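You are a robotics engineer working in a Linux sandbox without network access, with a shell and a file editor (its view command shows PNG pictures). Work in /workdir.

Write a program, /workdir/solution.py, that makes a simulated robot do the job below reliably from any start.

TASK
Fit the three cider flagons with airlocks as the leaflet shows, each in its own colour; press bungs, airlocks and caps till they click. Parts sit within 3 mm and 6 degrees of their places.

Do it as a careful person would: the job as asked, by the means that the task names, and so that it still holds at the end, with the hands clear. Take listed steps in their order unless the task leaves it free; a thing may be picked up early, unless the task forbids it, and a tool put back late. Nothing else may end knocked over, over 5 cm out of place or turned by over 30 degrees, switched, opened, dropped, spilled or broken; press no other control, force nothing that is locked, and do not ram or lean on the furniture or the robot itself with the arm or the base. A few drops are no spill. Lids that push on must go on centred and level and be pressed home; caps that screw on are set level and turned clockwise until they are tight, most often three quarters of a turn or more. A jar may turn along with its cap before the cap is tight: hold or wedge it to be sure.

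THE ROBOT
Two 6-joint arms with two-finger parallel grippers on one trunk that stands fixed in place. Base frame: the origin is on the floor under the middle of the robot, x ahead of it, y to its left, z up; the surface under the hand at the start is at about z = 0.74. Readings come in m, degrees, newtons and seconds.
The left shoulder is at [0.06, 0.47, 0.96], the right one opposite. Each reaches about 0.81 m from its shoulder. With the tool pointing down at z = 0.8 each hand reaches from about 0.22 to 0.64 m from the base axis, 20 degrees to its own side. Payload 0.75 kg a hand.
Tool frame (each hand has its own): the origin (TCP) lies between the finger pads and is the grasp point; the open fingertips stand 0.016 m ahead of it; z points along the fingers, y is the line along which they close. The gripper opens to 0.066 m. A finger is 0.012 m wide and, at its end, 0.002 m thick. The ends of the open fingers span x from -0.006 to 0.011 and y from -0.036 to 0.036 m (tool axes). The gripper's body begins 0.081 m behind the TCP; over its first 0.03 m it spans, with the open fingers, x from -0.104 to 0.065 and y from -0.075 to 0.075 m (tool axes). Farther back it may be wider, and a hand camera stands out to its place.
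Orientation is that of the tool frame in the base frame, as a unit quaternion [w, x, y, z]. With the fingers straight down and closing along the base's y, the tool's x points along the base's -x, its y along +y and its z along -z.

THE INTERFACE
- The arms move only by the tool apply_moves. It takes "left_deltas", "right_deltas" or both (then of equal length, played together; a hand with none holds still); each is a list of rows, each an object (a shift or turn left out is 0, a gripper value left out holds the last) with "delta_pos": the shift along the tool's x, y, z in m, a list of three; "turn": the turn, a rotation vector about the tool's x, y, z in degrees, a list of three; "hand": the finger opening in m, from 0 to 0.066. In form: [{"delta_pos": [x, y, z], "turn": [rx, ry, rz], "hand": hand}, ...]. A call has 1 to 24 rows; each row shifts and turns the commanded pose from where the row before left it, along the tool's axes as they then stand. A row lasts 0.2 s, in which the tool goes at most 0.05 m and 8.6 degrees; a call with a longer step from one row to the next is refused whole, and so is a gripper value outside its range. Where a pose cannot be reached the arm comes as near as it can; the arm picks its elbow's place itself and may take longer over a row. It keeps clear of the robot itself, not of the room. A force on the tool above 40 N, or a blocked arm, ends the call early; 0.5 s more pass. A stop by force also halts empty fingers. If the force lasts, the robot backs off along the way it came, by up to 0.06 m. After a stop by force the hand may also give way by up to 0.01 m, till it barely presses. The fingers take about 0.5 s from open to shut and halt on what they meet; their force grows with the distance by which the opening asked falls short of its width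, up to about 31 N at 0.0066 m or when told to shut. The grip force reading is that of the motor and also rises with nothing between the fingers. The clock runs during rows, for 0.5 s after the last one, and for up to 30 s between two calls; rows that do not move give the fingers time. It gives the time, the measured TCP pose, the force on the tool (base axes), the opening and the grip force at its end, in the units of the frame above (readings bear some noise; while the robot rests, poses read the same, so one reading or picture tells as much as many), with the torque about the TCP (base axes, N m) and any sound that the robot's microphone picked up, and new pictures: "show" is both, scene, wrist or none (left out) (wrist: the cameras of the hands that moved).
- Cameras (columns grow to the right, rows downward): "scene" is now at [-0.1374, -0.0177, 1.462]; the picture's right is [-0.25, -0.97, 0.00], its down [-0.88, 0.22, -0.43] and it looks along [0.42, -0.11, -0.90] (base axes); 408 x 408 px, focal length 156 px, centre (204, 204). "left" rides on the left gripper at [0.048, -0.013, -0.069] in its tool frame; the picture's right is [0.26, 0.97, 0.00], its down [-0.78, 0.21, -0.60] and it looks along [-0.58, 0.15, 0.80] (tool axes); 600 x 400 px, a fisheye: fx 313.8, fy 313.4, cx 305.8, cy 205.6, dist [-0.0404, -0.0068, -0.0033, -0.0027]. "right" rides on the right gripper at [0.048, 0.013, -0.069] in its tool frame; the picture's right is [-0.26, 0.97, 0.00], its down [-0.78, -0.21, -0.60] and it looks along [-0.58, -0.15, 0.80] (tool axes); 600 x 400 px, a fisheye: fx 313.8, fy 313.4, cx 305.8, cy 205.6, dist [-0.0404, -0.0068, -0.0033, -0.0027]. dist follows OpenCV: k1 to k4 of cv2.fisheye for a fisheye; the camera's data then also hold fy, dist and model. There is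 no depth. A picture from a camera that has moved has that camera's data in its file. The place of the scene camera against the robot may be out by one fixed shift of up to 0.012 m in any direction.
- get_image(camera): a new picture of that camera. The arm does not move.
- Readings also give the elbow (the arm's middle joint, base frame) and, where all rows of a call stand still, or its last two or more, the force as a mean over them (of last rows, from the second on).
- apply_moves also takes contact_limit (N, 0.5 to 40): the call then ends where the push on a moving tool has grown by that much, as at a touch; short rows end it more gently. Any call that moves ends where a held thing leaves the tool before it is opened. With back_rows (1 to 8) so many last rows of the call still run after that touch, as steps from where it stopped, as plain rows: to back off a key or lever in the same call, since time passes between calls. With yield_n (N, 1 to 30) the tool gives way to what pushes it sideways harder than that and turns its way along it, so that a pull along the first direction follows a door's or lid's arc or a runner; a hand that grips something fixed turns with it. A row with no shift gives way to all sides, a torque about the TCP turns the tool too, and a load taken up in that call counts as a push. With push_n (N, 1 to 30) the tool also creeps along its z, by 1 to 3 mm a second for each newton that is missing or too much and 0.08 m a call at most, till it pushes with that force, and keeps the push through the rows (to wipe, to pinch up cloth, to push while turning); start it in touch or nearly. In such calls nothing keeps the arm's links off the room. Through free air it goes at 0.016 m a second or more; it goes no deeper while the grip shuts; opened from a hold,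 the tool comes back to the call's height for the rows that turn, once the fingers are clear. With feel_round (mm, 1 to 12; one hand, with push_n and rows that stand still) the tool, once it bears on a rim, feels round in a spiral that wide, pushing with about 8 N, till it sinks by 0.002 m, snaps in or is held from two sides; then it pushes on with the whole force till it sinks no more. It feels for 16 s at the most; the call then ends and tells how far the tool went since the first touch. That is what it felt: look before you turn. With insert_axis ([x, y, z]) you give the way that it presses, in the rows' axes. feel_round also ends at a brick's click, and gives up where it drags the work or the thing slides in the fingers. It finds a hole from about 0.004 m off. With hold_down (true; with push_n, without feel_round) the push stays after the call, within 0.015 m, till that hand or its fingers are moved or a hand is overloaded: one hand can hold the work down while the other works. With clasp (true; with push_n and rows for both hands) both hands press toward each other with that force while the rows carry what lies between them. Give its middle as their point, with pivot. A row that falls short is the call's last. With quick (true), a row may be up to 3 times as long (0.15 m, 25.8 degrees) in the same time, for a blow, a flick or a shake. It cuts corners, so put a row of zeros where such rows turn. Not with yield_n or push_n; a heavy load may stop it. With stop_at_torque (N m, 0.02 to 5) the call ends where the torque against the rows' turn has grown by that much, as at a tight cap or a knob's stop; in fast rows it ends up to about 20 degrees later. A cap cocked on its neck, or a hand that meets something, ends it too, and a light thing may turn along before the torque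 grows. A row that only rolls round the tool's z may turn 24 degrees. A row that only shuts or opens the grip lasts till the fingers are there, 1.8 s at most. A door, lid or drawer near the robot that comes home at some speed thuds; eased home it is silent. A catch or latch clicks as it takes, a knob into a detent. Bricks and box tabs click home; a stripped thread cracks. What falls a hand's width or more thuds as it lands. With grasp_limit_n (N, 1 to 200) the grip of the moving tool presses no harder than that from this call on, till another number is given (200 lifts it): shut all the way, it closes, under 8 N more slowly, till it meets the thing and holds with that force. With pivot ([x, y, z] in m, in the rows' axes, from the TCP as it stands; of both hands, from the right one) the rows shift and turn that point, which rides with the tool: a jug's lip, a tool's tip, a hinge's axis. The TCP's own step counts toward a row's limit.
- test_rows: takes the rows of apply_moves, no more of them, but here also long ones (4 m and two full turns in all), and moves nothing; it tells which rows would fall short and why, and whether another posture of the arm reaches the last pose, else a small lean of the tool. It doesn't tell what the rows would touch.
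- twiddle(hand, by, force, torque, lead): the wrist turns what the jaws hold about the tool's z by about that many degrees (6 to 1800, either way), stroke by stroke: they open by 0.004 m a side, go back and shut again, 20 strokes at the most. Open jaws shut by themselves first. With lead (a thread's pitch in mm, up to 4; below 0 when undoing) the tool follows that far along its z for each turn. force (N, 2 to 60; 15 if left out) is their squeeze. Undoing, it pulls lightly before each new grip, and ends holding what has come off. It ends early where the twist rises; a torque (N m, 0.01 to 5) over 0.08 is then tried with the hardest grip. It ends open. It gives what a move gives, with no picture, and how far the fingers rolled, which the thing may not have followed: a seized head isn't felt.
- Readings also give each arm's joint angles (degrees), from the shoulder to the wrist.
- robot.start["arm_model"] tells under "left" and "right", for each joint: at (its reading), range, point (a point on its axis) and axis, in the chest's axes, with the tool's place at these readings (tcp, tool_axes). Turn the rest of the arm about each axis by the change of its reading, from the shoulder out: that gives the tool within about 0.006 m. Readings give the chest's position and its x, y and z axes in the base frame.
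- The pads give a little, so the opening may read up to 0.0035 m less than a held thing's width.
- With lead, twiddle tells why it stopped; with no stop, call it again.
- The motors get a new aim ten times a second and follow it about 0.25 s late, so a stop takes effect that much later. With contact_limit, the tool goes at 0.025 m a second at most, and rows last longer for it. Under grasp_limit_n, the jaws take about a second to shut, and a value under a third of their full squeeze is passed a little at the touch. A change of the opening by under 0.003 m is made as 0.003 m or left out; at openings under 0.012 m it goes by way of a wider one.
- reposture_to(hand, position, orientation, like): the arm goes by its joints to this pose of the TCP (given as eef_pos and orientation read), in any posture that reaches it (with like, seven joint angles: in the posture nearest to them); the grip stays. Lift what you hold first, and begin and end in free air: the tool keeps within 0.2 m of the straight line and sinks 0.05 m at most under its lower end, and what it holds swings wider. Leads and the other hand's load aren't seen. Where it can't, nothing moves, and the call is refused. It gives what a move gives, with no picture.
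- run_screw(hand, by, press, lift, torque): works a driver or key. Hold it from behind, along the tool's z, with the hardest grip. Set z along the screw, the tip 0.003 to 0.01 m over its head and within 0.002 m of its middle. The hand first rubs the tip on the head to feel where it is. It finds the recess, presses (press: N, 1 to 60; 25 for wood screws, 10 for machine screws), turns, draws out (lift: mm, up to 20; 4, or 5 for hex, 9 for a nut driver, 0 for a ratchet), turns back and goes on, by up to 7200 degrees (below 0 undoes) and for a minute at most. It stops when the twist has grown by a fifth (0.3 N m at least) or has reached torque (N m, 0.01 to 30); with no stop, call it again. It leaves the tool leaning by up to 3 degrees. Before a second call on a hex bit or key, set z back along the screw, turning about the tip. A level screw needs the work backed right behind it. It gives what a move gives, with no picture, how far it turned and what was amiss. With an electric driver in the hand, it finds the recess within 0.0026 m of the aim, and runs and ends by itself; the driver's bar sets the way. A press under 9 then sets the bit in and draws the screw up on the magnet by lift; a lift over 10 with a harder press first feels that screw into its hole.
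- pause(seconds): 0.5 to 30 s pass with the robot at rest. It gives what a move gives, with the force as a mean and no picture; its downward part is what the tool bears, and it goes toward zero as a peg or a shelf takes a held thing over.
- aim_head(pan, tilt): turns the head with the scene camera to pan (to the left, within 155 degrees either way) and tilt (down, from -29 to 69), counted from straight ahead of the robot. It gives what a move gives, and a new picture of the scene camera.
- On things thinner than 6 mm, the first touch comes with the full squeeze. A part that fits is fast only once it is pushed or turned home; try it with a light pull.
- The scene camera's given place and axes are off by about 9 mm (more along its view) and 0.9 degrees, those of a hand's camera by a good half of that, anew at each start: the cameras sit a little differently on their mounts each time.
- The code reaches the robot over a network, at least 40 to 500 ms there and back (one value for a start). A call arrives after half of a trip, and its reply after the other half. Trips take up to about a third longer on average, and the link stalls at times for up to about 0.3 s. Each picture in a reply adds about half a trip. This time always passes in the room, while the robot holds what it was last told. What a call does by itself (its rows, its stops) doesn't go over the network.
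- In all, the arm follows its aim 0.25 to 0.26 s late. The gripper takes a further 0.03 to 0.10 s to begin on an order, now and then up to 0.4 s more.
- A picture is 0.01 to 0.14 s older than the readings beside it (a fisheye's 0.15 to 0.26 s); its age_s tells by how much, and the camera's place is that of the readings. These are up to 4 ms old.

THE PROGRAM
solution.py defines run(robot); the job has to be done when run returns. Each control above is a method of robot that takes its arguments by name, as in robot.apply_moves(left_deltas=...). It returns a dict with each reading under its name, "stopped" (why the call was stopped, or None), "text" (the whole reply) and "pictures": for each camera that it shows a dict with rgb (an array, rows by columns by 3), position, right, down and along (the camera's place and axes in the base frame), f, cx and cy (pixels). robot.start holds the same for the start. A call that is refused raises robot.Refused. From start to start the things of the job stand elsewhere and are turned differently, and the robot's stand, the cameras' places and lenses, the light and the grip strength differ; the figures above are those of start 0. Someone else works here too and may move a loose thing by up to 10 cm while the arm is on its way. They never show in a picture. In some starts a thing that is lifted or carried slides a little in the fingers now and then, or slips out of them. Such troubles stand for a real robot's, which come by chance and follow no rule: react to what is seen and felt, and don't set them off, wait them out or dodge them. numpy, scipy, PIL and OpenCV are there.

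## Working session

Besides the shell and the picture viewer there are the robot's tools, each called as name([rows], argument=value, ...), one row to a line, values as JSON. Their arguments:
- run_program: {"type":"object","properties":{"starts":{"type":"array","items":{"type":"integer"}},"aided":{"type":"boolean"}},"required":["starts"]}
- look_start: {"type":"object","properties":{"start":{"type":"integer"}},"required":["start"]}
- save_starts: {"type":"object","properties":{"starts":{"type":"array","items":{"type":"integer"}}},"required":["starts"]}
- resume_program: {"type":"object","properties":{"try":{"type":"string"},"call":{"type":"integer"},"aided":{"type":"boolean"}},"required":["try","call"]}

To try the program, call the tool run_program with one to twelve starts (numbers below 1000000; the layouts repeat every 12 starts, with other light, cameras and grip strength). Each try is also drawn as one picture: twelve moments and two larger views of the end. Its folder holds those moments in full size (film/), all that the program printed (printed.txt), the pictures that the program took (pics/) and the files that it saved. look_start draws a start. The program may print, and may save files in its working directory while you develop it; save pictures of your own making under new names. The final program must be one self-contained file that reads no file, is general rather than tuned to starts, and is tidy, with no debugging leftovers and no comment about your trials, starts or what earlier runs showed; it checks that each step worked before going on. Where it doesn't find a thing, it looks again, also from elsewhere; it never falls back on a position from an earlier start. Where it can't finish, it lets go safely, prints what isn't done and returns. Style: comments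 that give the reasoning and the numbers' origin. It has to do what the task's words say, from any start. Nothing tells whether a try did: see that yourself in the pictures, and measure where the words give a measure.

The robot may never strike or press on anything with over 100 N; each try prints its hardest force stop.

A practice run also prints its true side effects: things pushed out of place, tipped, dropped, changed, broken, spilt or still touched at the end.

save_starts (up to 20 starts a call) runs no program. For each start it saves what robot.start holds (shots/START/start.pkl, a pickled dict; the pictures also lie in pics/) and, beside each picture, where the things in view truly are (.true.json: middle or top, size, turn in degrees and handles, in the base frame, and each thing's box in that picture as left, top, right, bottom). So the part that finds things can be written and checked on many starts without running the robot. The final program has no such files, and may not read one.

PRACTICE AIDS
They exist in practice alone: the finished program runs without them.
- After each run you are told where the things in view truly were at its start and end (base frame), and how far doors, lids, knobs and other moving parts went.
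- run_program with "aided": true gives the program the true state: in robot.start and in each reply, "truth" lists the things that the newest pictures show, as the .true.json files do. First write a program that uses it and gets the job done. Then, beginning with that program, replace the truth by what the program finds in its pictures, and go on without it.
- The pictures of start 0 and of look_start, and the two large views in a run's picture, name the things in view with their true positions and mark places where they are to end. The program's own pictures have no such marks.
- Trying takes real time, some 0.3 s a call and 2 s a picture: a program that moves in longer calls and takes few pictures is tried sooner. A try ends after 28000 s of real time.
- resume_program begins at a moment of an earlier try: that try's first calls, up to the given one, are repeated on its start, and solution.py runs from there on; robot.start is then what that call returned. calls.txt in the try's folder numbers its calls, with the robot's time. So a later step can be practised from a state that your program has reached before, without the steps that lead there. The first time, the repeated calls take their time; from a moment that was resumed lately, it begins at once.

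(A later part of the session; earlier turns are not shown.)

```bash
cd /workdir && cat src/50_plan.py
```

```text
# ---------------------------------------------------------------- planning
# Per kind, in the leaflet's order (mm): its middle above the mouth when home, how far above home it
# first meets what it goes onto, how far above home it is let go, and its grips. A grip is a place on
# the part's axis, how far the fingertips reach past it (short of the table and of what the part goes
# onto) and the width there. Only the first grip will do for fitting; the others are for fetching.
Kind = namedtuple('Kind', 'seat meets release grips')
KINDS = {name: Kind(*(np.array(value) * MM for value in row)) for name, row in {
    'ring': (-22, 28, 4, [(2, 3.5, 56)]),
    'bung': (-1, 14, 4, [(6.5, 4, 36)]),
    'airlock': (29, 18, 2, [(16, 8, 34), (26, 6, 34), (-25, 5, 8.6)]),
    'bell': (52, 34, 10, [(16, 4, 22), (19, 3, 22)]),
    'cap': (68, 8, 4.5, [(2, 6, 41)])}.items()}
STEPS = list(KINDS)
# What has to click is pressed from above, as it slides in the fingers first: the height of its top
# over its middle, and the fingers' opening, which for a bung straddles the hole.
PRESS = {'bung': (13 * MM, 20 * MM), 'airlock': (31 * MM, 0.0), 'cap': (11.5 * MM, 14 * MM)}
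TIP, PAD = 18 * MM, 2.5 * MM            # where the fingertips bear along z, and the pads' middle along x
TIGHT, ROOMY = 1 * MM, 25 * MM          # clearance for a slow, watched move and for a fast one
ROLLS, BETAS = np.arange(-180, 180, 7.5), np.arange(-180, 180, 5.0)
END, BOARD = 0.169, 0.012               # the carrier's end boards: their place along the row, their thickness

# A hold is the TCP and the tool's axes in the part's own frame, with the width between the pads.
Hold = namedtuple('Hold', 'tcp R span')
# A stance is where a hand is to stand, and the way from there into free air.
Stance = namedtuple('Stance', 'arm tcp R hold way cost')
Leg = namedtuple('Leg', 'take site give cost')
# What stands on the table is made of blocks: a rectangle of half sides a and b, grown by a radius,
# up to a top. With a slope, a shrinks with the height.
Block = namedtuple('Block', 'xy yaw a b radius top slope', defaults=(0.0,))
# The robot's trunk and shoulders, as far out as test_rows has the hands keep clear of them.
TRUNK = [Block((0, 0), 0, 0.17, 0.6, 0, 0.85)] + [Block((0.06, y), 0, 0, 0, 0.105, 0.98) for y in (-0.47, 0.47)]


def holds_for(grips):
    """Holds across the part's axis, with the fingers at every angle to that axis."""
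    return [Hold(station * UP - R @ [PAD, 0, TIP - overlap], R, span)
            for station, overlap, span in grips for R in attitude(0, BETAS)]


def opening(span):
    return min(1.15 * span + 7 * MM, 0.066)


def box_skin(*ranges):
    axes = [np.linspace(low, high, int((high - low) / 20 + 1.7)) for low, high in ranges]
    return [[*p, 3] for p in itertools.product(*axes) if any(c in r for c, r in zip(p, ranges))]


# The hand as balls (x, y, z, radius), measured in pictures taken by the other hand: the fingers'
# rail, the fisheye camera, the bracket on the other side, and the wrist.
BODY = np.array(box_skin((-50, 30), (-78, 78), (-110, -73)) + box_skin((35, 65), (-30, 30), (-97, -70))
                + box_skin((-120, -50), (-45, 45), (-140, -81)) + [[0, 0, z, 53] for z in (-135, -165, -200)]) * MM


def hand_balls(width, kind=None, hold=None):
    """The hand, with its fingers and the part between them as balls of no radius."""
    points = []
    for z in np.array([18, 14, 9, 3, -5, -15, -25, -35, -45, -55, -65]) * MM:
        x0, x1, y0, y1 = (np.interp(-z, -FINGER[:, 0], FINGER[:, i]) for i in range(1, 5))
        points += [[x, side * (width / 2 + y), z] for side in (-1, 1)
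                   for x, y in ((x0, y0), (x1, y0), (x0, y1), (x1, y1), ((x0 + x1) / 2, y1))]
    if kind:
        rim = corners_of(kind)[ConvexHull(corners_of(kind)).vertices]
        skin = np.concatenate([r * heading(np.arange(0, 360, 30)) + z * UP for r, z in rim])
        points += list((skin - hold.tcp) @ hold.R)
    return np.r_[np.c_[points, np.zeros(len(points))], BODY]


def beside(block, x, y, z=TABLE):
    """The level distance from a block's side, below zero within it."""
    u, v = np.abs(spin(2, -block.yaw)[:2, :2] @ [x - block.xy[0], y - block.xy[1]])
    u, v = u - block.a + block.slope * (z - TABLE), v - block.b
    return np.hypot(u.clip(0), v.clip(0)) + np.maximum(u, v).clip(None, 0) - block.radius


def room(arm, q, balls, blocks):
    """Clearance, up to 2 * ROOMY, of the hand and forearm at each row of joint angles. The table's
    height is known best, and fingers have to come close to it: their first millimetres count fourfold."""
    least = np.full(len(q), -np.inf)
    able = np.flatnonzero(((q >= LOW) & (q <= HIGH)).all(1))
    if len(able):
        elbow, wrist, tcp, R = arm.frame(q[able])
        forearm = wrist[:, None] + np.linspace(0.1, 1, 7)[:, None] * (elbow - wrist)[:, None]
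        points = np.concatenate([tcp[:, None] + balls[:, :3] @ np.swapaxes(R, 1, 2), forearm], 1)
        radius = np.r_[balls[:, 3], [0.04] * 7]
        gap = np.minimum(points[..., 2] - TABLE - radius, 2 * ROOMY)
        gap = np.where(radius > 0, gap, np.maximum(gap, np.minimum(4 * gap, 0.015)))
        # The bracket can swing into the forearm, which is 0.035 m in radius.
        bracket, line = points[:, np.flatnonzero(balls[:, 0] < -0.11)] - wrist[:, None], unit(elbow - wrist)[:, None]
        folded = norm(bracket - (bracket * line).sum(2).clip(0)[..., None] * line).min(1) < 0.045
        live = np.flatnonzero(~folded & (gap.min(1) > -0.01))
        x, y, z = np.moveaxis(points[live], 2, 0).reshape(3, -1)
        near, radius = gap[live].ravel(), np.tile(radius, len(live))
        for block in blocks:
            size = np.hypot(block.a, block.b) + block.radius + 4 * ROOMY
            i = np.flatnonzero(z - radius < block.top + 2 * ROOMY)
            i = i[(np.abs(x[i] - block.xy[0]) < size) & (np.abs(y[i] - block.xy[1]) < size)]
            if len(i):
                aside, above = beside(block, x[i], y[i], z[i]), z[i] - block.top
                away = np.hypot(aside.clip(0), above.clip(0)) + np.maximum(aside, above).clip(None, 0)
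                near[i] = np.minimum(near[i], away - radius[i])
        least[able[live]] = near.reshape(-1, points.shape[1]).min(1)
    return least


def strain(q):
    """The cost of a posture: a stretched elbow, a straight wrist and near stops leave no way to correct."""
    stops = np.minimum(HIGH - q, q - LOW)
    cost = 2 * ramp(q[..., 2], 45, 22) ** 2 + 3 * ramp(q[..., 4], 45, 15) ** 2 + (q[..., 5] / 300) ** 2
    cost = cost + 2 * (ramp(stops / [1, 0.5, 1, 1.5, 1, 1.5], 15, 0) ** 2).sum(-1)
    return np.where((q[..., 4] > 15) & (stops > [2, 1.5, 2, 6, 2, 6]).all(-1), cost, np.inf)


def squeeze(gap):
    return np.where(gap >= TIGHT, 11 * ramp(gap, 16 * MM, TIGHT) ** 2, np.inf)


class Site:
    """A pose of a part, with the cost of every way to have it in a hand there: by arm, hold and roll
    about the part's axis. rise is how far the hand has to come straight down; bias is a cost per hold."""

    def __init__(self, arms, kind, holds, pos, axis, blocks, rise=0.0, bias=0.0):
        self.arms, self.kind, self.holds, self.pos, self.axis = arms, kind, holds, pos, axis
        self.blocks, self.rise, self.ways = blocks, rise, {}
        turned, (tcp, R, spans) = frame_of(axis) @ spin(2, ROLLS), (np.array(column) for column in zip(*holds))
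        self.R, self.tcp = turned @ R[:, None], pos + np.einsum('rij,hj->hri', turned, tcp)
        down, slant = -self.R[..., 2, 2], np.abs(self.R[..., 2, 1])
        self.cost = np.repeat([np.where((down > -0.3) & (slant < 0.8), 5 * slant ** 2, np.inf) + np.c_[bias]], len(arms), 0)
        for (arm, cost), span in itertools.product(zip(arms, self.cost), np.unique(spans)):
            i = np.nonzero(np.isfinite(cost) & (spans == span)[:, None])
            q = arm.solve(self.tcp[i], self.R[i])
            effort = np.maximum(strain(q), strain(arm.solve(self.tcp[i] + rise * UP, self.R[i])))
            able = np.isfinite(effort)
            effort[able] += squeeze(room(arm, q[able], hand_balls(opening(span)), blocks))
            effort[able] += sum(2 * (np.abs(q[able] - failed).max(1) < 12) for failed in arm.shunned)
            cost[i] += effort

    def stance(self, a, h):
        """The best stance for this arm and hold, or None if its way out made it dearer than it seemed."""
        r = self.cost[a, h].argmin()
        arm, tcp, R, hold = self.arms[a], self.tcp[h, r], self.R[h, r], self.holds[h]
        if (a, h, r) not in self.ways:
            self.ways[a, h, r], extra = way_out(arm, tcp, R, hand_balls(opening(hold.span), self.kind, hold), self.blocks, self.rise)
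            self.cost[a, h, r] += extra
            if extra > 0.3:
                return None
        return Stance(arm, tcp, R, hold, self.ways[a, h, r], self.cost[a, h, r])

    def best(self):
        while np.isfinite(self.cost).any():
            stance = self.stance(*np.unravel_index(self.cost.argmin(), self.cost.shape)[:2])
            if stance:
                return stance
        return None


def way_out(arm, tcp, R, balls, blocks, rise):
    """Shifts of the TCP, a centimetre apart, that lead into free air with the hand's axes kept: first
    straight up by rise, or else between the fingers' planes, then wherever there is most room.
    Also gives what it costs that the way is tighter than its start."""
    way = [z * UP for z in np.linspace(0, rise, int(np.ceil(rise / 0.01)) + 1)]
    ways = unit(np.array(list(itertools.product((-1, -0.4, 0, 0.4, 1), (-1, -0.4, 0, 0.4, 1), (0.6,)))))
    between = -spin(1, np.arange(-90, 91, 15.0))[..., 2] @ R.T
    liked = unit(0.3 * UP - R[:, 2])
    first = least = max(room(arm, arm.solve(tcp + max(rise, 4 * MM) * UP, R)[None], balls, blocks)[0], 0)
    while len(way) < 32:
        moves = ways if rise or len(way) > 2 else between[between[:, 2] > 0.4]
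        q = arm.solve(tcp + way[-1] + 0.01 * moves, R)
        gap = np.where(q[:, 4] > 12, room(arm, q, balls, blocks), -np.inf)
        if not (gap >= min(TIGHT, first - MM)).any():
            break
        stretch = ramp(np.nan_to_num(q[:, 2]), 40, 20)
        best = np.argmax(np.minimum(gap, ROOMY) + 0.008 * moves @ liked + 0.003 * moves[:, 2] - 0.02 * stretch ** 2)
        way.append(way[-1] + 0.01 * moves[best])
        least = min(least, gap[best])
        if gap[best] >= ROOMY and norm(way[-1]) > max(rise + 0.025, 0.055):
            return np.array(way), float(squeeze(max(least, TIGHT)) - squeeze(max(first, TIGHT)))
    return None, np.inf


def first_leg(sites, direct=True):
    """The first leg of the cheapest chain of moves from sites[0] to sites[1], by way of at most two
    of the other sites. Each move costs 2 on top of its two stances."""
    table = np.array([s.cost.min(2).ravel() for s in sites])
    while True:
        moves = np.array([2 + (row + table).min(1) for row in table])
        moves[1] = np.inf
        moves[0, 1] = moves[0, 1] if direct else np.inf
        np.fill_diagonal(moves, 0)
        moves[:, 0] = np.inf
        totals = moves[0][:, None] + moves + moves[:, 1]
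        if not np.isfinite(totals.min()):
            return None
        chain = list(dict.fromkeys([0, *np.unravel_index(totals.argmin(), totals.shape), 1]))
        stances = [sites[i].stance(*np.unravel_index((table[u] + table[v]).argmin(), sites[0].cost.shape[:2]))
                   for u, v in zip(chain, chain[1:]) for i in (u, v)]
        if all(stances):
            return Leg(stances[0], sites[chain[1]], stances[1], totals.min())
        table[chain] = [sites[i].cost.min(2).ravel() for i in chain]


def route(arm, start, goal, balls, blocks):
    """A joint path in free air: straight if that is clear, else by postures above its two ends."""
    ends = room(arm, np.array([start, goal]), balls, blocks)

    def above(q):
        tcp, R = arm.pose(q)
        inward = unit((arm.shoulder - tcp) * [1, 1, 0])
        lifted = [arm.solve(tcp + up * UP + back * inward, R) for up in (0.05, 0.11, 0.2) for back in (0, 0.06, 0.14)]
        return [q] + [v for v in lifted if np.isfinite(strain(v))] + [np.r_[q[0], -15, 70, q[3], min(q[4], 80), q[5]]]

    def clear(a, b):
        if (id(a), id(b)) not in known:
            q = np.linspace(a, b, int(np.abs(b - a).max() / 1.5) + 2)
            tcp = arm.pose(q)[0]
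            # Near an end that is itself tight, the room has only to grow from there.
            need = np.minimum.reduce([np.full(len(q), ROOMY)] + [
                gap - 2 * MM + 0.2 * norm(tcp - arm.pose(end)[0]) for gap, end in zip(ends.clip(-0.01), (start, goal))])
            known[id(a), id(b)] = (room(arm, q, balls, blocks) >= need).all()
        return known[id(a), id(b)]

    known, middle = {}, np.r_[(start[0] + goal[0]) / 2, -15, 70, 0, 60, (start[5] + goal[5]) / 2]
    paths = [[start, u, *via, v, goal] for u, v, via in itertools.product(above(start), above(goal), ([], [middle]))]
    paths.sort(key=lambda p: (np.abs(np.diff(p, axis=0)) * [2, 2, 2, 1, 1, 1]).max(1).sum())
    for path in paths:
        if all(a is b or clear(a, b) for a, b in zip(path, path[1:])):
            return [b for a, b in zip(path, path[1:]) if a is not b]
    return None


class Part:
    """pos is None while it isn't known where the part is; flagon is the one that it has gone onto."""

    def __init__(self, kind, colour):
        self.kind, self.colour, self.name = kind, colour, colour + ' ' + kind
        self.pos, self.last, self.axis, self.flagon, self.presses = None, None, UP, None, 0

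    def put(self, pos, axis):
        """On the table, a part is at one of its rests."""
        if pos[2] < TABLE + 0.05:
            tilt = min(RESTS[self.kind], key=lambda t: abs(t - angle(axis, UP)))
            axis = spin(2, bearing(axis) * (tilt % 180 != 0)) @ spin(1, tilt) @ UP
            pos = np.r_[pos[:2], TABLE + underside(self.kind, axis)]
        self.pos, self.axis = pos, axis

    def lose(self):
        self.last, self.pos, self.flagon = self.pos, None, None

    def body(self):
        return pieces_of(self.kind, self.colour), self.pos, frame_of(self.axis)

    def block(self):
        radius, half = corners_of(self.kind).max(0)
        top = self.pos[2] + underside(self.kind, -self.axis)
        if abs(self.axis[2]) > 0.95:
            return Block(self.pos, 0, 0, 0, radius, top)
        return Block(self.pos, bearing(self.axis), half - radius / 3, radius * 2 / 3, radius / 3, top)


class World:
    """What is where. The flagons are numbered along the row's y, from the robot's right."""

    def __init__(self, arms):
        self.arms, self.row, self.axes, self.colours, self.bare, self.kept = arms, None, np.eye(3), None, None, []
        self.fixtures = []
        self.parts = [Part(kind, 'white' if kind == 'bell' else colour) for kind in STEPS for colour in COLOURS]

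    def mouth(self, k):
        return self.row + (k - 1) * PITCH * self.axes[:, 1]

    def seat(self, k, kind):
        return self.mouth(k) + KINDS[kind].seat * UP

    def loose(self, but=None):
        return [p for p in self.parts if p.pos is not None and p.flagon is None and p is not but]

    def set_row(self, mouth, yaw, k=1):
        self.axes = spin(2, yaw)
        self.row = np.r_[mouth[:2], MOUTH] - (k - 1) * PITCH * self.axes[:, 1]

    def body(self, k=1, but=None):
        """The three flagons, with what has gone onto them, as one rigid body about mouth k. Rings and
        bells have millimetres of play and would pull a fit aside, so they only hide things."""
        pieces = [Piece(SOLIDS['flagon'], 'brown', np.array([0, (i - k) * PITCH, 0])) for i in range(3)]
        for p in self.parts:
            if p.flagon is not None and p is not but:
                paint = p.colour if p.kind in PRESS else None
                pieces += pieces_of(p.kind, paint, np.array([0, (p.flagon - k) * PITCH, KINDS[p.kind].seat]))
        return pieces, self.mouth(k), self.axes

    def carrier(self):
        return Block(self.row, bearing(self.axes[:, 0]), 0.058, END + BOARD / 2, 0, TABLE + 0.038)

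    def blocks(self, but=None, target=None, upto=None, ends=(-1, 1)):
        """All that is in the way. upto counts that step as done on all flagons. The tower that is the
        target is taken lower, since the fingers are meant to come close to its top."""
        blocks = TRUNK + self.fixtures + [p.block() for p in self.loose(but)] + [self.carrier()]
        blocks += [self.carrier()._replace(xy=self.board(end), b=BOARD / 2, top=TABLE + 0.06) for end in ends]
        for k in range(3):
            kinds = {p.kind for p in self.parts if p.flagon == k and p is not but}
            kinds |= set(STEPS[:STEPS.index(upto) + (k != target)] if upto else [])
            tower = [(0.018, 0.0)] + [corners_of(kind).max(0) + [0, KINDS[kind].seat] for kind in kinds]
            tower = [(r, top - 0.03 * (k == target)) for r, top in tower] + [(0.045, -0.055), (0.04, -0.044), (0.03, -0.035)]
            blocks += [Block(self.mouth(k), 0, 0, 0, r, MOUTH + top) for r, top in tower]
        return blocks

    def pick_site(self, part, upto=None):
        """Taking a part up, from the table or from a flagon on which it has come to sit wrongly."""
        holds = holds_for(KINDS[part.kind].grips)
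        rise = (KINDS[part.kind].meets + 0.01) * (part.pos[2] > TABLE + 0.08)
        return Site(self.arms, part.kind, holds, part.pos, part.axis, self.blocks(part, upto=upto), rise,
                    1.0 * (np.arange(len(holds)) >= len(BETAS)))

    def press_site(self, part):
        """Standing on a part's top with the fingertips, on their lower edge where the hand leans."""
        top, width = PRESS[part.kind]
        leans = np.array([-40, -30, -20, -10, 10, 15, 20, 25, 30, 40, 50])
        holds = [Hold(top * UP - attitude(0, lean) @ [FINGER[0, 1 + (lean > 0)], 0, TIP], attitude(0, lean), width) for lean in leans]
        return Site(self.arms, None, holds, self.seat(part.flagon, part.kind), UP, self.blocks(target=part.flagon),
                    0.01, ((leans - 12) / 22) ** 2)

    def seat_site(self, part, k, holds, arms, upto=None):
        """Going onto a flagon. The camera sees both the part and its goal best with the fingers about
        10 degrees from the axis, or with them across the axis and the camera on top."""
        size = KINDS[part.kind]
        beta = [np.degrees(np.arctan2(-h.R[2, 0], -h.R[2, 2])) for h in holds]
        bias = np.interp(beta, (-110, -90, -65, -45, -25, -5, 10, 25, 45, 60, 90), (3, 0.6, 0.6, 1.5, 3, 0.5, 0, 0.3, 2, 6, 12))
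        bias[[(h.tcp + h.R[:, 2] * TIP)[2] < size.grips[0, 0] - 0.018 for h in holds]] = np.inf
        return Site(arms, part.kind, holds, self.seat(k, part.kind) + size.release * UP, UP, self.blocks(part, k, upto),
                    size.meets - size.release + 12 * MM, bias)

    def rest_sites(self, part, holds, arms, near, upto=None):
        """Free places on the table to put the part down on: some that both arms reach, some near one."""
        xy = np.stack(np.mgrid[0.24:0.62:0.01, -0.7:0.7:0.01], -1).reshape(-1, 2)
        blocks = self.blocks(part, upto=upto)
        gap = np.minimum.reduce([beside(b, *xy.T) - 0.15 * (b.top - TABLE) for b in blocks + self.kept]) - norm(corners_of(part.kind)).max()
        reach = np.array([norm(xy - arm.shoulder[:2]) for arm in self.arms])
        merit = np.where((gap > 0.008) & self.bare(xy) & (reach.min(0) > 0.27),
                         gap.clip(None, 0.04) - 0.1 * norm(xy - near[:2]), -np.inf)
        upset = part.kind != 'airlock' and part.axis[2] < -0.5
        axes = list(heading(np.arange(0, 360, 30))) if part.kind == 'airlock' or upset else []
        axes += [UP] * (part.kind != 'airlock')
        sites = []
        for far in [reach.max(0), *reach] * (1 if len(axes) > 1 else 3):
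            i = np.argmax(merit - 0.4 * (far - 0.5).clip(0))
            if np.isfinite(merit[i]):
                sites += [Site(arms, part.kind, holds, np.r_[xy[i], TABLE + underside(part.kind, axis)], axis, blocks) for axis in axes]
            merit[norm(xy - xy[i]) < 0.05] = -np.inf
        return sites

    def plan(self, part, k, early=False):
        """The next leg of a part's way onto flagon k. early asks for a leg to a place on the table
        from which it can be fitted when its turn has come."""
        sites, upto = [self.pick_site(part)], part.kind if early else None
        sites.append(self.seat_site(part, k, sites[0].holds, self.arms, upto))
        leg = None if early else first_leg(sites)
        if (leg is None or leg.cost > 7) and sites[0].best():
            leg = first_leg(sites + self.rest_sites(part, sites[0].holds, self.arms, self.mouth(k), upto), not early)
        return leg

    def vantages(self, point):
        """Arms and postures that have this point 0.24 m away, in the part of the picture above the fingers."""
        for arm in sorted(self.arms, key=lambda a: norm(a.shoulder - point)):
            for twist in (0, 70, -70):
                R = attitude(bearing(point - arm.shoulder) + twist, [0, 10, -15, 20, 30, 40])
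                q = arm.solve(point - R @ (arm.lens + 0.24 * heading(105)[[0, 2, 1]]), R)
                good = (strain(q) < 2) & (room(arm, q, hand_balls(0.066), self.blocks()) > ROOMY)
                if good.any():
                    yield arm, q[good.argmax()]

    def trouble(self, part, upto=None):
        """The cost of the easiest way to take a part up."""
        stance = self.pick_site(part, upto).best()
        return stance.cost if stance else 40.0

    def swung(self, end, pull):
        """The world with one end of the carrier swung toward the robot, about its other end."""
        world, pivot = copy.copy(self), self.row - end * END * self.axes[:, 1]
        turn = spin(2, np.degrees(end * pull / (2 * END)))
        world.row, world.axes = pivot + turn @ (self.row - pivot), turn @ self.axes
        return world

    def board(self, end):
        """The middle of an end board, 8 mm below its top."""
        return self.row * [1, 1, 0] + self.axes @ [0, end * END, TABLE + 0.052]

    def handle(self, end, pull):
        """The stance for pinching that end's board which holds good all through the swing. A grip
        that would slide off the board soon if it slid is dearer."""
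        stations = np.array([-0.04, -0.02, 0.02, 0.04])
        holds, bias = holds_for([(x, 7 * MM, BOARD + 6 * MM) for x in stations]), 1 - 25 * np.sign(pull) * stations
        before, after = (Site(self.arms, None, holds, w.board(end), w.axes[:, 0], w.blocks(ends=[-end]), 0.0, bias.repeat(len(BETAS)))
                         for w in (self, self.swung(end, pull)))
        before.cost = np.maximum(before.cost, after.cost) + np.where(np.abs(before.R[..., 2, 1]) > 0.3, np.inf, 0)
        return before.best()

    def swept(self, worlds):
        """The loose parts that the carrier would touch in any of these worlds."""
        return [p for p in self.loose() if min(beside(w.carrier(), *(p.pos + s * p.axis * corners_of(p.kind)[:, 1].max())[:2, None])[0]
                                               for w in worlds for s in (-1, 1)) < corners_of(p.kind)[:, 0].max() + 6 * MM
                and (p.pos - self.row) @ self.axes[:, 0] < 0]

    def swings_for(self, stuck):
        """Swings of the carrier's ends that give the hand room at parts behind it, and the parts that
        have to be cleared away first. A swing costs 4 with its undoing, a part to clear 3."""
        best = (sum(map(self.trouble, stuck)), [], [])
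        for pulls in sorted(itertools.product((0, 0.045, 0.07, 0.095), repeat=2), key=sum)[1:]:
            swings, worlds = [(end, pull) for end, pull in zip((-1, 1), pulls) if pull], [self]
            for swing in swings:
                worlds.append(worlds[-1].swung(*swing))
            clear = self.swept(worlds[1:])
            for world in worlds[1:]:
                world.parts = [p for p in self.parts if p not in clear]
            cost = 4 * len(swings) + 3 * len(clear) + 15 * sum(pulls)
            if cost < best[0]:
                cost += sum(worlds[-1].trouble(p) for p in stuck)
                if cost < best[0] and all(w.swung(end, -pull).handle(end, pull) for w, (end, pull) in zip(worlds[1:], swings)):
                    best = (cost, swings, clear)
        return best[1:]
```

```bash
cd /workdir/dev && cat s2.py && cat hook.py && cat ed.py && cat build.sh; ls ../ ; ls ../tries 2>/dev/null | tail -3
```

```text
from lib import *
import re
for run in sys.argv[1:]:
    D=pickle.load(open(f'/workdir/runs/{run}/d.pkl','rb')); C=D['calls']; L=open(f'/workdir/runs/{run}/log.txt').read().split('\n'); cur=None
    for i,l in enumerate(L):
        w=l.split()
        if len(w)>3 and w[1] in('press','press_home'): kind=w[3]; a=L[i+1].split(); cur=dict(kind=kind,arm=a[2],lean=a[4],calls=[]) if a[1]=='arrive' else None
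        elif cur and len(w)>1 and (w[1]=='push' or w[1].startswith('go')): cur['calls']=(cur['calls'] if w[1]=='push' else [])+[int(w[0])]
        elif cur and '!!' in l and 'snap' in l:
            n=int(w[0]); cs=[c for c in cur['calls'] if c<n]; h=cur['arm']; g=lambda c,k:np.array(C[c-1][h+'_'+k]); F=lambda c:np.array(C[c-1].get(h+'_mean force',C[c-1][h+'_ft_force']))
            d=(g(cs[-1],'eef_pos')-g(cs[0],'eef_pos'))*1000; out=unit((g(n,'eef_pos')-[.06,-.47 if h=='right' else .47,0])[:2])
            print(run[-6:],cur['kind'][:4],'lean',cur['lean'],'pushes',len(cs),'Fz %.0f->%.0f'%(F(cs[-1])[2],F(n)[2]),'out %.1f dz %.1f'%(d[:2]@out,d[2]),'dq',(g(cs[-1],'joint angles')-g(cs[0],'joint angles'))[[1,3,5]].round(1),'POP'*('pop' in l)); cur=None


# ---- development hooks (not part of the final program)
import pickle, time, traceback, builtins
np.set_printoptions(precision=1, suppress=True, linewidth=220)
_LOG = open('log.txt', 'w'); _D = dict(looks=[], fits=[], calls=[]); _N = [0]; _T0 = time.time(); _J = []
def say(*a): builtins.print(_N[0], *a, file=_LOG, flush=True)
def print(*a): say('PRINT', *a)
_call = Link.call
def call(self, name, **k):
    r = _call(self, name, **k); _N[0] += 1
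    _D['calls'].append({x: v for x, v in r.items() if x not in ('pictures', 'truth', 'text') and 'chest' not in x})
    if r.get('heard') or r['stopped'] or 'out of reach' in r['text']: say('  !!', r.get('heard'), str(r['stopped'])[:90], 'REACH' * ('out of reach' in r['text']))
    return r
Link.call = call
_look = Arm.look
def look(self):
    v = _look(self); v.n = len(_D['looks']); v.truth = self.link.state.get('truth', [])
    _D['looks'].append(dict(call=_N[0], arm=self.name, q=v.q, width=v.width, truth=v.truth, cam={k: x for k, x in self.link.state['pictures'][self.name].items() if k != 'rgb'})); return v
Arm.look = look
def _true(v, name, near):
    kind = name.split()[-1]
    ts = [t for t in v.truth if t['name'].endswith(kind) and (kind == 'bell' or t['name'].startswith(name.split()[0]))]
    return min(ts, key=lambda t: norm(np.array(t['centre']) - near)) if ts else None
_measure = measure
def measure(view, body, prior, others=()):
    f = _measure(view, body, prior, others); nm = lambda p: [k for k, s in SOLIDS.items() if s is p.solid][0]
    pk = lambda b: ([(nm(p), p.paint, p.at) for p in b[0]], b[1], b[2]); who = __import__('sys')._getframe(1).f_code.co_name
    _D['fits'].append(dict(n=view.n, who=who, body=pk(body), prior=prior, others=[pk(b) for b in others], fit=tuple(f)))
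    if who == '<listcomp>': who = 'see_loose'
    if who != '<genexpr>':
        name = str(body[0][0].paint) + ' ' + nm(body[0][0]); t = _true(view, 'flagon carrier' if 'flagon' in name else name, f.pos); e = ''
        if t:
            c = np.array(t['centre'])
            if 'flagon' in name: c = np.r_[c[:2], MOUTH] + spin(2, t['yaw'] + 90) @ -body[0][1].at
            e = 'est-true %s ttilt %s' % ((f.pos - c) * 1000, t['tilt'])
        say('     v%d' % view.n, who, name, 'q %.2f n %d' % (f.quality, f.count), 'moved', (f.pos - body[1]) * 1000, '%.1f°' % angle(f.R[:, 2], body[2][:, 2]), e)
    return f
def _desc(s): return '%s lean %.0f roll %.0f cost %.1f q %s' % (s.arm.name, np.degrees(np.arctan2(-s.R[2, 0], -s.R[2, 2])), np.degrees(np.arcsin(s.R[2, 1])), s.cost, s.arm.solve(s.tcp, s.R).round().astype(int))
def _wrap(cls, name, text):
    fn = getattr(cls, name)
    def w(self, *a, **k):
        say(name, text(self, *a, **k), 'clock', (self.link.state['clock'])); return fn(self, *a, **k)
    setattr(cls, name, w)
_wrap(Job, 'take', lambda j, p, s: '%s %s' % (p.name, p.pos * 1000)); _wrap(Job, 'arrive', lambda j, s, w=None: _desc(s))
_wrap(Job, 'insert', lambda j, k: k); _wrap(Job, 'press', lambda j, p: p.name); _wrap(Job, 'swing', lambda j, *a: '%d %.0f row %s yaw %.1f' % (a[0], a[1] * 1000, j.world.row * 1000, bearing(j.world.axes[:, 0])))
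_wrap(Job, 'put_down', lambda j, s=None: s and s.pos * 1000); _wrap(Job, 'prepare', lambda j, k: k); _wrap(Job, 'find_row', lambda j: '')
_lu = Job.line_up
def line_up(self, k, row):
    r = _lu(self, k, row); say('   line_up off %.1f in %.1f' % (r[1] * 1000, (KINDS[self.part.kind].meets - r[2]) * 1000)); return r
Job.line_up = line_up
_go = Arm.go
def go(self, p, R, load=np.zeros(3)):
    m = _go(self, p, R, load); say('       go%s z %.1f' % (len(np.reshape(p, (-1, 3))), np.reshape(p, (-1, 3))[-1, 2] * 1000), 'miss', m * 1000, 'F', self.force, 'load %.1f' % norm(load) if load.any() else ''); return m
Arm.go = go
_follow = Arm.follow
def follow(self, path, stride=0.04, load=np.zeros(3)):
    at, aim, slack, ad = self.q, self.aim, self.slack.copy(), self.adrift
    _follow(self, path, stride, load); f = __import__('sys')._getframe(1); who = []
    while f and len(who) < 6: who.append(f.f_code.co_name); f = f.f_back
    _D.setdefault('moves', []).append(dict(call=_N[0], arm=self.name, at=at, aim0=aim, path=np.array(path), aim=self.aim, q=self.q, slack=slack, adrift=ad or self.adrift, load=load, who=who))
Arm.follow = follow
_push = Arm.push
def push(self, f): _push(self, f); say('       push', self.pose()[0] * 1000, 'F', self.force)
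Arm.push = push
_grip = Arm.grip
def grip(self, w, limit=200):
    r = _grip(self, w, limit)
    if w == 0: say('       grip %.1f' % (r * 1000), self.read('grasp_force'))
    return r
Arm.grip = grip
_fr = Job.find_row
def find_row(self): _fr(self); say('found row', self.world.row * 1000, bearing(self.world.axes[:, 0]))
Job.find_row = find_row
_init = Job.__init__
def init(self, robot): _init(self, robot); _J.append(self)
Job.__init__ = init
_survey = Job.survey
def survey(self):
    _survey(self); w = self.world
    say('row', w.row * 1000, bearing(w.axes[:, 0]), w.colours, [(b.xy[:2] * 1000, b.yaw) for b in w.fixtures], [np.degrees(a.error[:6]) for a in self.arms], [a.lens * 1000 for a in self.arms])
Job.survey = survey
_run = run
def run(robot):
    try: _run(robot)
    except Exception: say(traceback.format_exc()); builtins.print('CRASH')
    finally:
        _D['cal'] = {a.name: (a.error, a.lens, a.lens_axes) for a in _J[0].arms}; say('real time', time.time() - _T0); pickle.dump(_D, open('d.pkl', 'wb'))
def sub(f,a,b):
    f='/workdir/'+f; s=open(f).read(); assert s.count(a)==1,(f,a,s.count(a)); open(f,'w').write(s.replace(a,b))
def between(f,a,b,new):
    f='/workdir/'+f; s=open(f).read(); assert s.count(a)==1,(a,s.count(a)); i=s.index(a); j=s.index(b,i) if b else len(s); open(f,'w').write(s[:i]+new+s[j:])
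cd /workdir; cat src/*.py > solution.py; [ "$1" = final ] || cat dev/hook.py >> solution.py; python -c "import solution" && wc -l solution.py
dev
log.txt
pics
runs
shots
solution.py
src
start0
v
```

```bash
cd /workdir/dev && ls ../runs | tail -12; ls ../runs/030* | head -30; python s2.py $(cd ../runs; ls -d 030*/*/ 2>/dev/null | sed 's:/$::') 2>&1 | tail -70
```

```text
027_start0
028_start9
029_start1
029_start3
029_start4
029_start6
030_start10
030_start4
030_start5
030_start7
030_start8
030_start9
../runs/030_start10:
calls.txt
d.pkl
film
film.png
log.txt
pics
printed.txt
solution.py

../runs/030_start4:
calls.txt
d.pkl
film
film.png
log.txt
pics
printed.txt
solution.py

../runs/030_start5:
calls.txt
d.pkl
film
film.png
log.txt
pics
printed.txt
solution.py

Traceback (most recent call last):
  File "/workdir/dev/s2.py", line 4, in <module>
    D=pickle.load(open(f'/workdir/runs/{run}/d.pkl','rb')); C=D['calls']; L=open(f'/workdir/runs/{run}/log.txt').read().split('\n'); cur=None
                  ~~~~^^^^^^^^^^^^^^^^^^^^^^^^^^^^^^^^^^^
FileNotFoundError: [Errno 2] No such file or directory: '/workdir/runs/030_start10/film/d.pkl'
```

```bash
cd /workdir/dev && python s2.py 030_start{4,5,8,9,10} 029_start{1,3,6} 2>&1 | sort -k2,2 -s | cut -c1-120
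```

```text
start4 airl lean 20 pushes 4 Fz 16->18 out -2.3 dz -0.9 dq [-0.8  1.6 -0.9] 
start4 airl lean 10 pushes 1 Fz 15->13 out 0.0 dz 0.0 dq [0. 0. 0.] 
start4 airl lean 20 pushes 6 Fz 17->15 out -2.9 dz -0.9 dq [-1.   1.8 -1. ] 
start5 airl lean 10 pushes 6 Fz 12->16 out -1.5 dz -0.2 dq [-0.5  0.9 -0.4] 
start5 airl lean 10 pushes 3 Fz 18->18 out 0.1 dz -0.1 dq [ 0.   0.  -0.1] 
start5 airl lean 20 pushes 5 Fz 12->20 out -3.8 dz -1.2 dq [-0.3  0.6  0.6] 
start8 airl lean 10 pushes 3 Fz 18->20 out 0.8 dz -0.6 dq [ 0.   0.1 -0.4] 
start8 airl lean 10 pushes 3 Fz 15->18 out -0.6 dz -0.2 dq [0.  0.  0.1] 
start8 airl lean 10 pushes 3 Fz 16->20 out 0.8 dz -0.7 dq [-0.1  0.2 -0.5] 
start9 airl lean 10 pushes 3 Fz 14->18 out 0.1 dz -0.3 dq [-0.1  0.3 -0.2] 
start9 airl lean 10 pushes 2 Fz 13->18 out 0.4 dz -0.2 dq [ 0.   0.1 -0.3] 
start9 airl lean 20 pushes 5 Fz 18->19 out -1.7 dz -0.9 dq [-0.5  1.  -0.5] 
tart10 airl lean 20 pushes 7 Fz 14->21 out -3.7 dz -1.6 dq [-0.7  1.7 -0.5] 
tart10 airl lean 10 pushes 3 Fz 18->19 out -0.1 dz -0.4 dq [-0.1  0.1 -0.1] 
tart10 airl lean 10 pushes 3 Fz 15->18 out 0.6 dz -0.5 dq [-0.1  0.3 -0.5] 
start1 airl lean 10 pushes 2 Fz 16->20 out 0.6 dz -0.4 dq [ 0.   0.2 -0.4] 
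start1 airl lean 10 pushes 4 Fz 17->24 out 0.1 dz -0.8 dq [ 0.   0.  -0.2] 
start1 airl lean 10 pushes 9 Fz 14->22 out -5.1 dz -1.0 dq [-1.   1.9 -0.5] 
start3 airl lean 30 pushes 2 Fz 11->17 out -0.2 dz -0.2 dq [0.  0.  0.1] 
start3 airl lean 20 pushes 3 Fz 17->17 out -0.9 dz -0.1 dq [-0.1  0.2  0.1] 
start3 airl lean 10 pushes 3 Fz 17->17 out -1.0 dz -0.4 dq [-0.3  0.6 -0.4] 
start6 airl lean 20 pushes 4 Fz 15->16 out -1.1 dz -0.1 dq [-0.4  0.7 -0.3] 
start6 airl lean 10 pushes 2 Fz 13->17 out -0.2 dz 0.0 dq [0.  0.1 0. ] 
start6 airl lean 10 pushes 3 Fz 14->18 out 0.3 dz -0.3 dq [-0.1  0.1 -0.2] 
start4 bung lean 15 pushes 5 Fz 20->21 out -0.5 dz -0.9 dq [ 0.2 -0.1  0.2] 
start4 bung lean 10 pushes 4 Fz 15->19 out -0.2 dz -0.4 dq [0. 0. 0.] 
start4 bung lean 15 pushes 6 Fz 14->21 out 1.3 dz -0.7 dq [ 0.4 -0.5  0.1] 
start5 bung lean 10 pushes 4 Fz 16->17 out 0.0 dz -0.4 dq [ 0.   0.1 -0.1] 
start5 bung lean 10 pushes 5 Fz 18->23 out -0.6 dz -1.9 dq [ 0.   0.3 -0.4] 
start5 bung lean 15 pushes 7 Fz 20->20 out -1.2 dz -1.7 dq [-0.1  0.6 -0.4] 
start8 bung lean 10 pushes 6 Fz 21->21 out -0.7 dz -1.2 dq [0.1 0.1 0. ] 
start8 bung lean 10 pushes 5 Fz 18->21 out 0.0 dz -0.7 dq [ 0.   0.1 -0.2] 
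start8 bung lean 10 pushes 4 Fz 20->21 out 0.5 dz -0.5 dq [ 0.   0.2 -0.4] 
start9 bung lean 10 pushes 7 Fz 17->21 out -1.2 dz -1.4 dq [-0.2  0.5 -0.2] 
start9 bung lean 10 pushes 5 Fz 20->22 out 0.3 dz -0.9 dq [-0.1  0.3 -0.4] 
start9 bung lean 20 pushes 5 Fz 20->20 out -0.5 dz -0.7 dq [-0.3  0.8 -0.6] 
tart10 bung lean 15 pushes 5 Fz 21->17 out -0.2 dz -0.8 dq [-0.1  0.4 -0.4] 
tart10 bung lean 10 pushes 6 Fz 21->22 out -0.7 dz -1.1 dq [-0.2  0.4 -0.4] 
tart10 bung lean 10 pushes 5 Fz 17->22 out -0.5 dz -0.5 dq [-0.2  0.5 -0.5] 
start1 bung lean 10 pushes 5 Fz 19->20 out -0.5 dz -0.5 dq [-0.2  0.5 -0.7] 
start1 bung lean 10 pushes 4 Fz 20->21 out -0.1 dz -0.7 dq [-0.1  0.3 -0.5] 
start1 bung lean 10 pushes 5 Fz 19->25 out -0.4 dz -0.8 dq [-0.3  0.6 -0.6] 
start3 bung lean 15 pushes 6 Fz 20->19 out -0.9 dz -1.3 dq [ 0.2 -0.1  0.3] 
start3 bung lean 15 pushes 6 Fz 19->19 out -0.8 dz -0.6 dq [-0.2  0.5 -0.3] 
start3 bung lean 10 pushes 5 Fz 22->26 out -0.3 dz -0.5 dq [-0.1  0.3 -0.3] 
start6 bung lean 15 pushes 7 Fz 14->18 out -3.0 dz -4.7 dq [-0.3  1.3 -0.6] 
start6 bung lean 10 pushes 5 Fz 17->21 out -0.4 dz -0.5 dq [-0.1  0.2 -0.1] 
start6 bung lean 10 pushes 6 Fz 19->26 out -0.5 dz -1.6 dq [ 0.   0.2 -0.1] 
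start4 cap lean 20 pushes 3 Fz 13->15 out -1.1 dz -2.2 dq [-0.4  1.3 -0.9] 
start4 cap lean 10 pushes 1 Fz 6->12 out 0.0 dz 0.0 dq [0. 0. 0.] 
start4 cap lean 20 pushes 10 Fz 17->19 out -4.2 dz -0.5 dq [-1.2  2.2 -0.8] 
start5 cap lean 10 pushes 3 Fz 6->8 out -1.1 dz -0.2 dq [-0.1  0.2  0.1] 
start5 cap lean 10 pushes 2 Fz 8->11 out -0.1 dz -0.3 dq [0.1 0.  0. ] 
start5 cap lean 20 pushes 5 Fz 11->12 out -2.3 dz -1.2 dq [-0.6  1.1 -0.3] 
start8 cap lean 10 pushes 1 Fz 9->13 out 0.0 dz 0.0 dq [0. 0. 0.] 
start8 cap lean 10 pushes 3 Fz 10->15 out -0.2 dz -0.6 dq [0.1 0.1 0.1] 
start8 cap lean 10 pushes 1 Fz 8->13 out 0.0 dz 0.0 dq [0. 0. 0.] 
start9 cap lean 10 pushes 7 Fz 11->11 out -2.8 dz -0.6 dq [-0.5  1.1 -0.5] 
start9 cap lean 10 pushes 1 Fz 4->13 out 0.0 dz 0.0 dq [0. 0. 0.] 
start9 cap lean 25 pushes 3 Fz 13->7 out -1.4 dz -0.7 dq [-0.4  0.8 -0.4] 
tart10 cap lean 20 pushes 5 Fz 11->6 out -1.7 dz -1.6 dq [-0.7  1.7 -1. ] 
tart10 cap lean 10 pushes 3 Fz 12->5 out -1.1 dz -0.7 dq [-0.1  0.5 -0.2] 
tart10 cap lean 10 pushes 4 Fz 7->15 out -1.5 dz -0.7 dq [-0.3  0.6 -0.2] POP
start1 cap lean 10 pushes 2 Fz 11->14 out 0.2 dz -0.4 dq [ 0.   0.  -0.2] 
start1 cap lean 10 pushes 3 Fz 12->17 out -0.1 dz -0.5 dq [0.1 0.1 0. ] 
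start1 cap lean 10 pushes 2 Fz 5->13 out -0.5 dz -0.1 dq [0.1 0.  0.2] 
start3 cap lean 10 pushes 5 Fz 5->13 out -3.1 dz -2.8 dq [-0.4  1.3 -0.5] 
start6 cap lean 25 pushes 1 Fz 3->3 out 0.0 dz 0.0 dq [0. 0. 0.] 
start6 cap lean 10 pushes 4 Fz 11->10 out -1.5 dz -2.9 dq [ 0.   0.6 -0.2] 
```

```bash
cd /workdir/dev && cat lib.py | head -40; grep -n "^[0-9]* press" ../runs/030_start4/log.txt | tail -3; n=$(grep -n "^[0-9]* press" ../runs/030_start4/log.txt | tail -1 | cut -d: -f1); sed -n "$n,+26p" ../runs/030_start4/log.txt | cut -c1-160
```

```text
import glob,pickle,sys,time,os
os.environ.setdefault('OPENBLAS_NUM_THREADS','1')
for _f in sorted(glob.glob('/workdir/src/*.py')): exec(compile(open(_f).read(),_f,'exec'),globals())
np.set_printoptions(precision=2,suppress=True,linewidth=190)
cv2.setNumThreads(1)
def sheet(ims,cols,out='/workdir/v/a.png'):
    ims=list(ims)
    while len(ims)%cols: ims.append(ims[0]*0)
    cv2.imwrite(out,np.vstack([np.hstack(ims[i:i+cols]) for i in range(0,len(ims),cols)]))
class FakeLink:
    def __init__(s,state): s.state=state
def dataset(s):
    D,T=pickle.load(open(f'/workdir/dev/d{s}.pkl','rb'))
    L=FakeLink(dict(D[0]['r'],pictures={d['h']:d['pic'] for d in D[:2]})); arms={h:Arm(L,h) for h in('right','left')}; V=[]
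    for d in D:
        L.state=d['r']; v=View(arms[d['h']],d['pic']); v.i=d['i']; V.append(v)
    return arms,V,T
def parts(T):
    for t in T:
        k=t['name'].split()[-1]
        if k in SOLIDS and 'carrier' not in t['name']:
            yield k,t['name'].split()[0].replace('float','white'),np.array(t['centre'])-[0,0,0 if k in('ring','bung','airlock') else -.0005],(UP if k!='airlock' else -heading(t['yaw']))
def bgr(v,g=1): return (np.clip(v.rgb,0,1)[...,::-1]**g*255).astype(np.uint8).copy()
def crop(v,pieces,pos,R,size=.04,px=360,others=(),text='',at=None):
    at=pos if at is None else at
    u=v.project(at); w=size/norm(at-v.eye)*314; s=px/2/w
    im=cv2.warpAffine(bgr(v,.8),np.array([[s,0,px/2-s*u[0]],[0,s,px/2-s*u[1]]]),(px,px),flags=cv2.INTER_CUBIC)
    if pieces:
        P,uv,ac,ow,bd=v.outline(pieces,pos,R,others)
        if len(P):
            off=v.edges(uv,ac,2,np.where(bd,np.array([str(p.paint) for p in pieces])[ow],''))
            for q,o,b in zip(uv,off,bd): cv2.circle(im,tuple((((q-u)*s+px/2)*16).astype(int).tolist()),14,((0,255,255) if b else (255,255,0)) if abs(o)<1 else (255,0,0),-1,cv2.LINE_AA,4)
    cv2.putText(im,text,(3,14),0,.45,(255,255,255),1,cv2.LINE_AA); return im
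def calibrated(s):
    arms,V,T=dataset(s); cal,th,A,B=pickle.load(open(f'/workdir/dev/cal{s}.pkl','rb'))
    for h,a in arms.items(): a.error,a.lens,a.lens_axes=cal[h]
    for v in V: v.place()
    fro=lambda p:np.r_[spin(2,-th)[:2,:2]@(np.array(p[:2])-B)+A,p[2:]]
    T=[dict(t,centre=fro(t['centre']),yaw=t['yaw']-th) for t in T]
    S=[v for a in arms.values() for v in [v for v in V if v.arm is a and v.i>0][:7]]
801:807 press green cap clock 1436.3
846:848 press purple cap clock 1499.2
893:893 press red cap clock 1571.1
893 press red cap clock 1571.1
893 arrive left lean 20 roll 0 cost 0.1 q [-44  41  45   1  76  -2] clock 1571.1
896      v150 see_row brown flagon q 0.79 n 712 moved [0.3 0.1 3.7] 0.2° est-true [ 5.3 -0.1  3.7] ttilt 0
896      v150 see_fitted red cap q 0.79 n 132 moved [ 0.9 -0.5 -0.5] 0.5° est-true [ 6.2 -0.8  2.3] ttilt 0
897        go6 z 992.6 miss [-1.3 -0.9 -1.4] F [ 18.4 -17.2   4.8] 
898        go1 z 986.6 miss [-0.1 -0.3  0.2] F [ 17.6 -16.5   4.7] 
899        go1 z 981.6 miss [-0.3  0.1 -0.5] F [ 18.  -16.4   5.4] 
900        push [500.8  53.9 981.1] F [ 17.7 -15.9   6.9]
901        push [500.3  54.4 980.9] F [ 16.  -14.9   8.8]
902        push [499.5  55.  980.9] F [ 9.8 -8.7  7.6]
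903        push [499.3  55.2 980.9] F [ 6.8 -5.6  8. ]
904        push [499.3  55.3 980.7] F [ 15.  -13.8  16.2]
905        push [499.2  55.7 980.6] F [ 8.1 -6.  14.1]
906        push [498.8  56.1 980.5] F [ 8.1 -6.2 17. ]
907        push [498.8  56.2 980.6] F [-3.8  4.6 12.9]
908        push [498.6  56.3 980.6] F [-2.3  3.1 16.6]
909   !! snap None 
909        push [498.7  56.3 980.5] F [ 0.5  0.8 19.4]
912 PRINT all three airlocks are fitted
912 real time 1011.4167671203613
```

```bash
cd /workdir/dev && cat s1.py r1.py; grep -n "def outline" -A32 ../src/20_shapes.py
```

```text
from lib import *
import collections
def true_of(truth,name,near,body):
    kind=name.split()[-1]
    if kind=='flagon':
        t=[t for t in truth if t['name']=='flagon carrier']
        return np.r_[t[0]['centre'][:2],MOUTH]+spin(2,t[0]['yaw']+90)@-body[0][1][2] if t else None
    ts=[t for t in truth if t['name'].endswith(kind) and (kind=='bell' or t['name'].startswith(name.split()[0]))]
    return np.array(min(ts,key=lambda t:norm(np.array(t['centre'])-near))['centre']) if ts else None
def groups(run):
    D=pickle.load(open(f'/workdir/runs/{run}/d.pkl','rb')); G=collections.defaultdict(lambda:collections.defaultdict(list))
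    for f in D['fits']:
        if f['who'] in('see_row','see_held','see_fitted'): G[f['n']][f['who']].append(f)
    return D,G
def err(D,f,pos=None):
    pos=f['fit'][0] if pos is None else pos; b=f['body']; t=true_of(D['looks'][f['n']]['truth'],'%s %s'%(b[0][0][1],b[0][0][0]),pos,b)
    return None if t is None else (pos-t)*1000
if __name__=='__main__':
  rows=[]
  for run in sys.argv[1:]:
    D,G=groups(run)
    for n,g in G.items():
        for who in('see_held','see_fitted'):
            if g[who] and g['see_row']:
                a=max(g[who],key=lambda f:f['fit'][3]); b=max(g['see_row'],key=lambda f:f['fit'][3]); ea,eb=err(D,a),err(D,b)
                if ea is not None and eb is not None: rows.append((run,n,who,a['body'][0][0][0],a['fit'][3],a['fit'][4],b['fit'][3],b['fit'][4],ea-eb))
  for who in('see_held','see_fitted'):
    for kind in STEPS:
        E=np.array([r[-1] for r in rows if r[2:4]==(who,kind)]); print(who,kind,len(E),'xy',np.percentile(norm(E[:,:2]),[50,90,99]),'z',np.percentile(E[:,2],[1,10,50,90,99]))
  for r in rows:
    if norm(r[-1][:2])>2.4 or abs(r[-1][2])>2.5 or r[7]<120 or r[4]<.55 or r[6]<.6: print(*r[:4],'q %.2f n %d row q %.2f n %d'%r[4:8],r[8].round(1))
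from lib import *
R=Run(sys.argv[1]); ims=[]
for a in sys.argv[2:]:
    n,who,size=a.split(':'); n=int(n); v=R.view(n)
    f=max([f for f in R.fits if f['n']==n and who in f['who']],key=lambda f:f['fit'][3])
    b=unpack(f['body']); oth=[unpack(o) for o in f['others']]; g=measure(v,b,f['prior'],oth) if not os.environ.get('OLD') else Fit(*f['fit'])
    ims.append(crop(v,b[0],g.pos,g.R,float(size)/1000,500,oth,'%d %s q%.2f'%(n,who,g.quality),at=g.pos-float(os.environ.get('DZ',0))*MM*UP))
sheet(ims,3)
34:    def outline(self, eye, step):
35-        """Points a step apart on the lines that the eye could see: rims, creases and the flanks'
36-        horizons. Gives the points, their tangents, their normals and whether they bound the body."""
37-        away, toward = max(norm(eye[:2]), 1e-6), np.arctan2(eye[1], eye[0])
38-        rows = []
39-        for i in np.flatnonzero(self.corners[:, 0] > 0):
40-            (r, z), before, after = self.corners[i], self.normals[i - 1], self.normals[i]
41-            count = int(np.clip(2 * np.pi * r / step, 10, 72))
42-            phi = (np.arange(count) + 0.5) * 2 * np.pi / count
43-            one, two = (n[0] * (away * np.cos(phi) - r) + n[1] * (eye[2] - z) > 0 for n in (before, after))
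44-            rim = (one != two) & (before[0] * after[1] > before[1] * after[0])
45-            keep = (rim & (i not in self.cuts)) | (one & two & (i in self.creases))
46-            rows.append(np.c_[phi, np.tile([r, z, 0, 0, 1, *unit(before + after)], (count, 1)), rim][keep])
47-        for a, b, n in zip(self.corners, self.ends, self.normals):
48-            cosine = (a[0] - n[1] * (eye[2] - a[1]) / n[0]) / away if n[0] > 0 else 1
49-            count = int(min(norm(b - a) / step + 0.5, 20)) * (abs(cosine) < 1)
50-            rows += [[[sign * np.arccos(cosine), *(a + (b - a) * (k + 0.5) / count), *unit(b - a), 0, *n, 1]]
51-                     for sign in (-1, 1) for k in range(count)]
52-        phi, r, z, out, up, around, n_out, n_up, bound = np.concatenate(rows).T
53-        c, s = np.cos(phi + toward), np.sin(phi + toward)
54-        return (np.c_[r * c, r * s, z], np.c_[out * c - around * s, out * s + around * c, up],
55-                np.c_[n_out * c, n_out * s, n_up], bound > 0)
56-
57-
58-# The parts about their middles, as they stand on the flagon, and the flagon about its mouth.
59-# All were measured in hand-camera pictures.
60-SOLIDS = {
61-    'ring': Solid([(19.5, -4.5), (21, -6), (28, -6), (28, 6), (21, 6), (19.5, 4.5)], (3, 5)),
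62-    'bung': Solid([(4.7, -13), (10.5, -13), (12, -11.5), (12, 1), (18, 1), (18, 13), (6.2, 13), (4.7, 11.5)], (5, 7)),
63-    'airlock': Solid([(0, -35), (2.8, -35), (4.3, -33.5), (4.3, -17), (8, -17), (8, -11), (17, -5), (17, 1),
64-                      (5, 1), (5, 31), (0, 31)], (6, 7)),
65-    'chamber': Solid([(14.6, 1), (17, 1), (17, 35), (14.6, 35)], (2,)),
66-    'bell': Solid([(0, 19.5), (9.3, 19.5), (9.3, -21.5), (11, -21.5), (11, 19.5), (9, 21.5), (0, 21.5)], (4, 5)),
```

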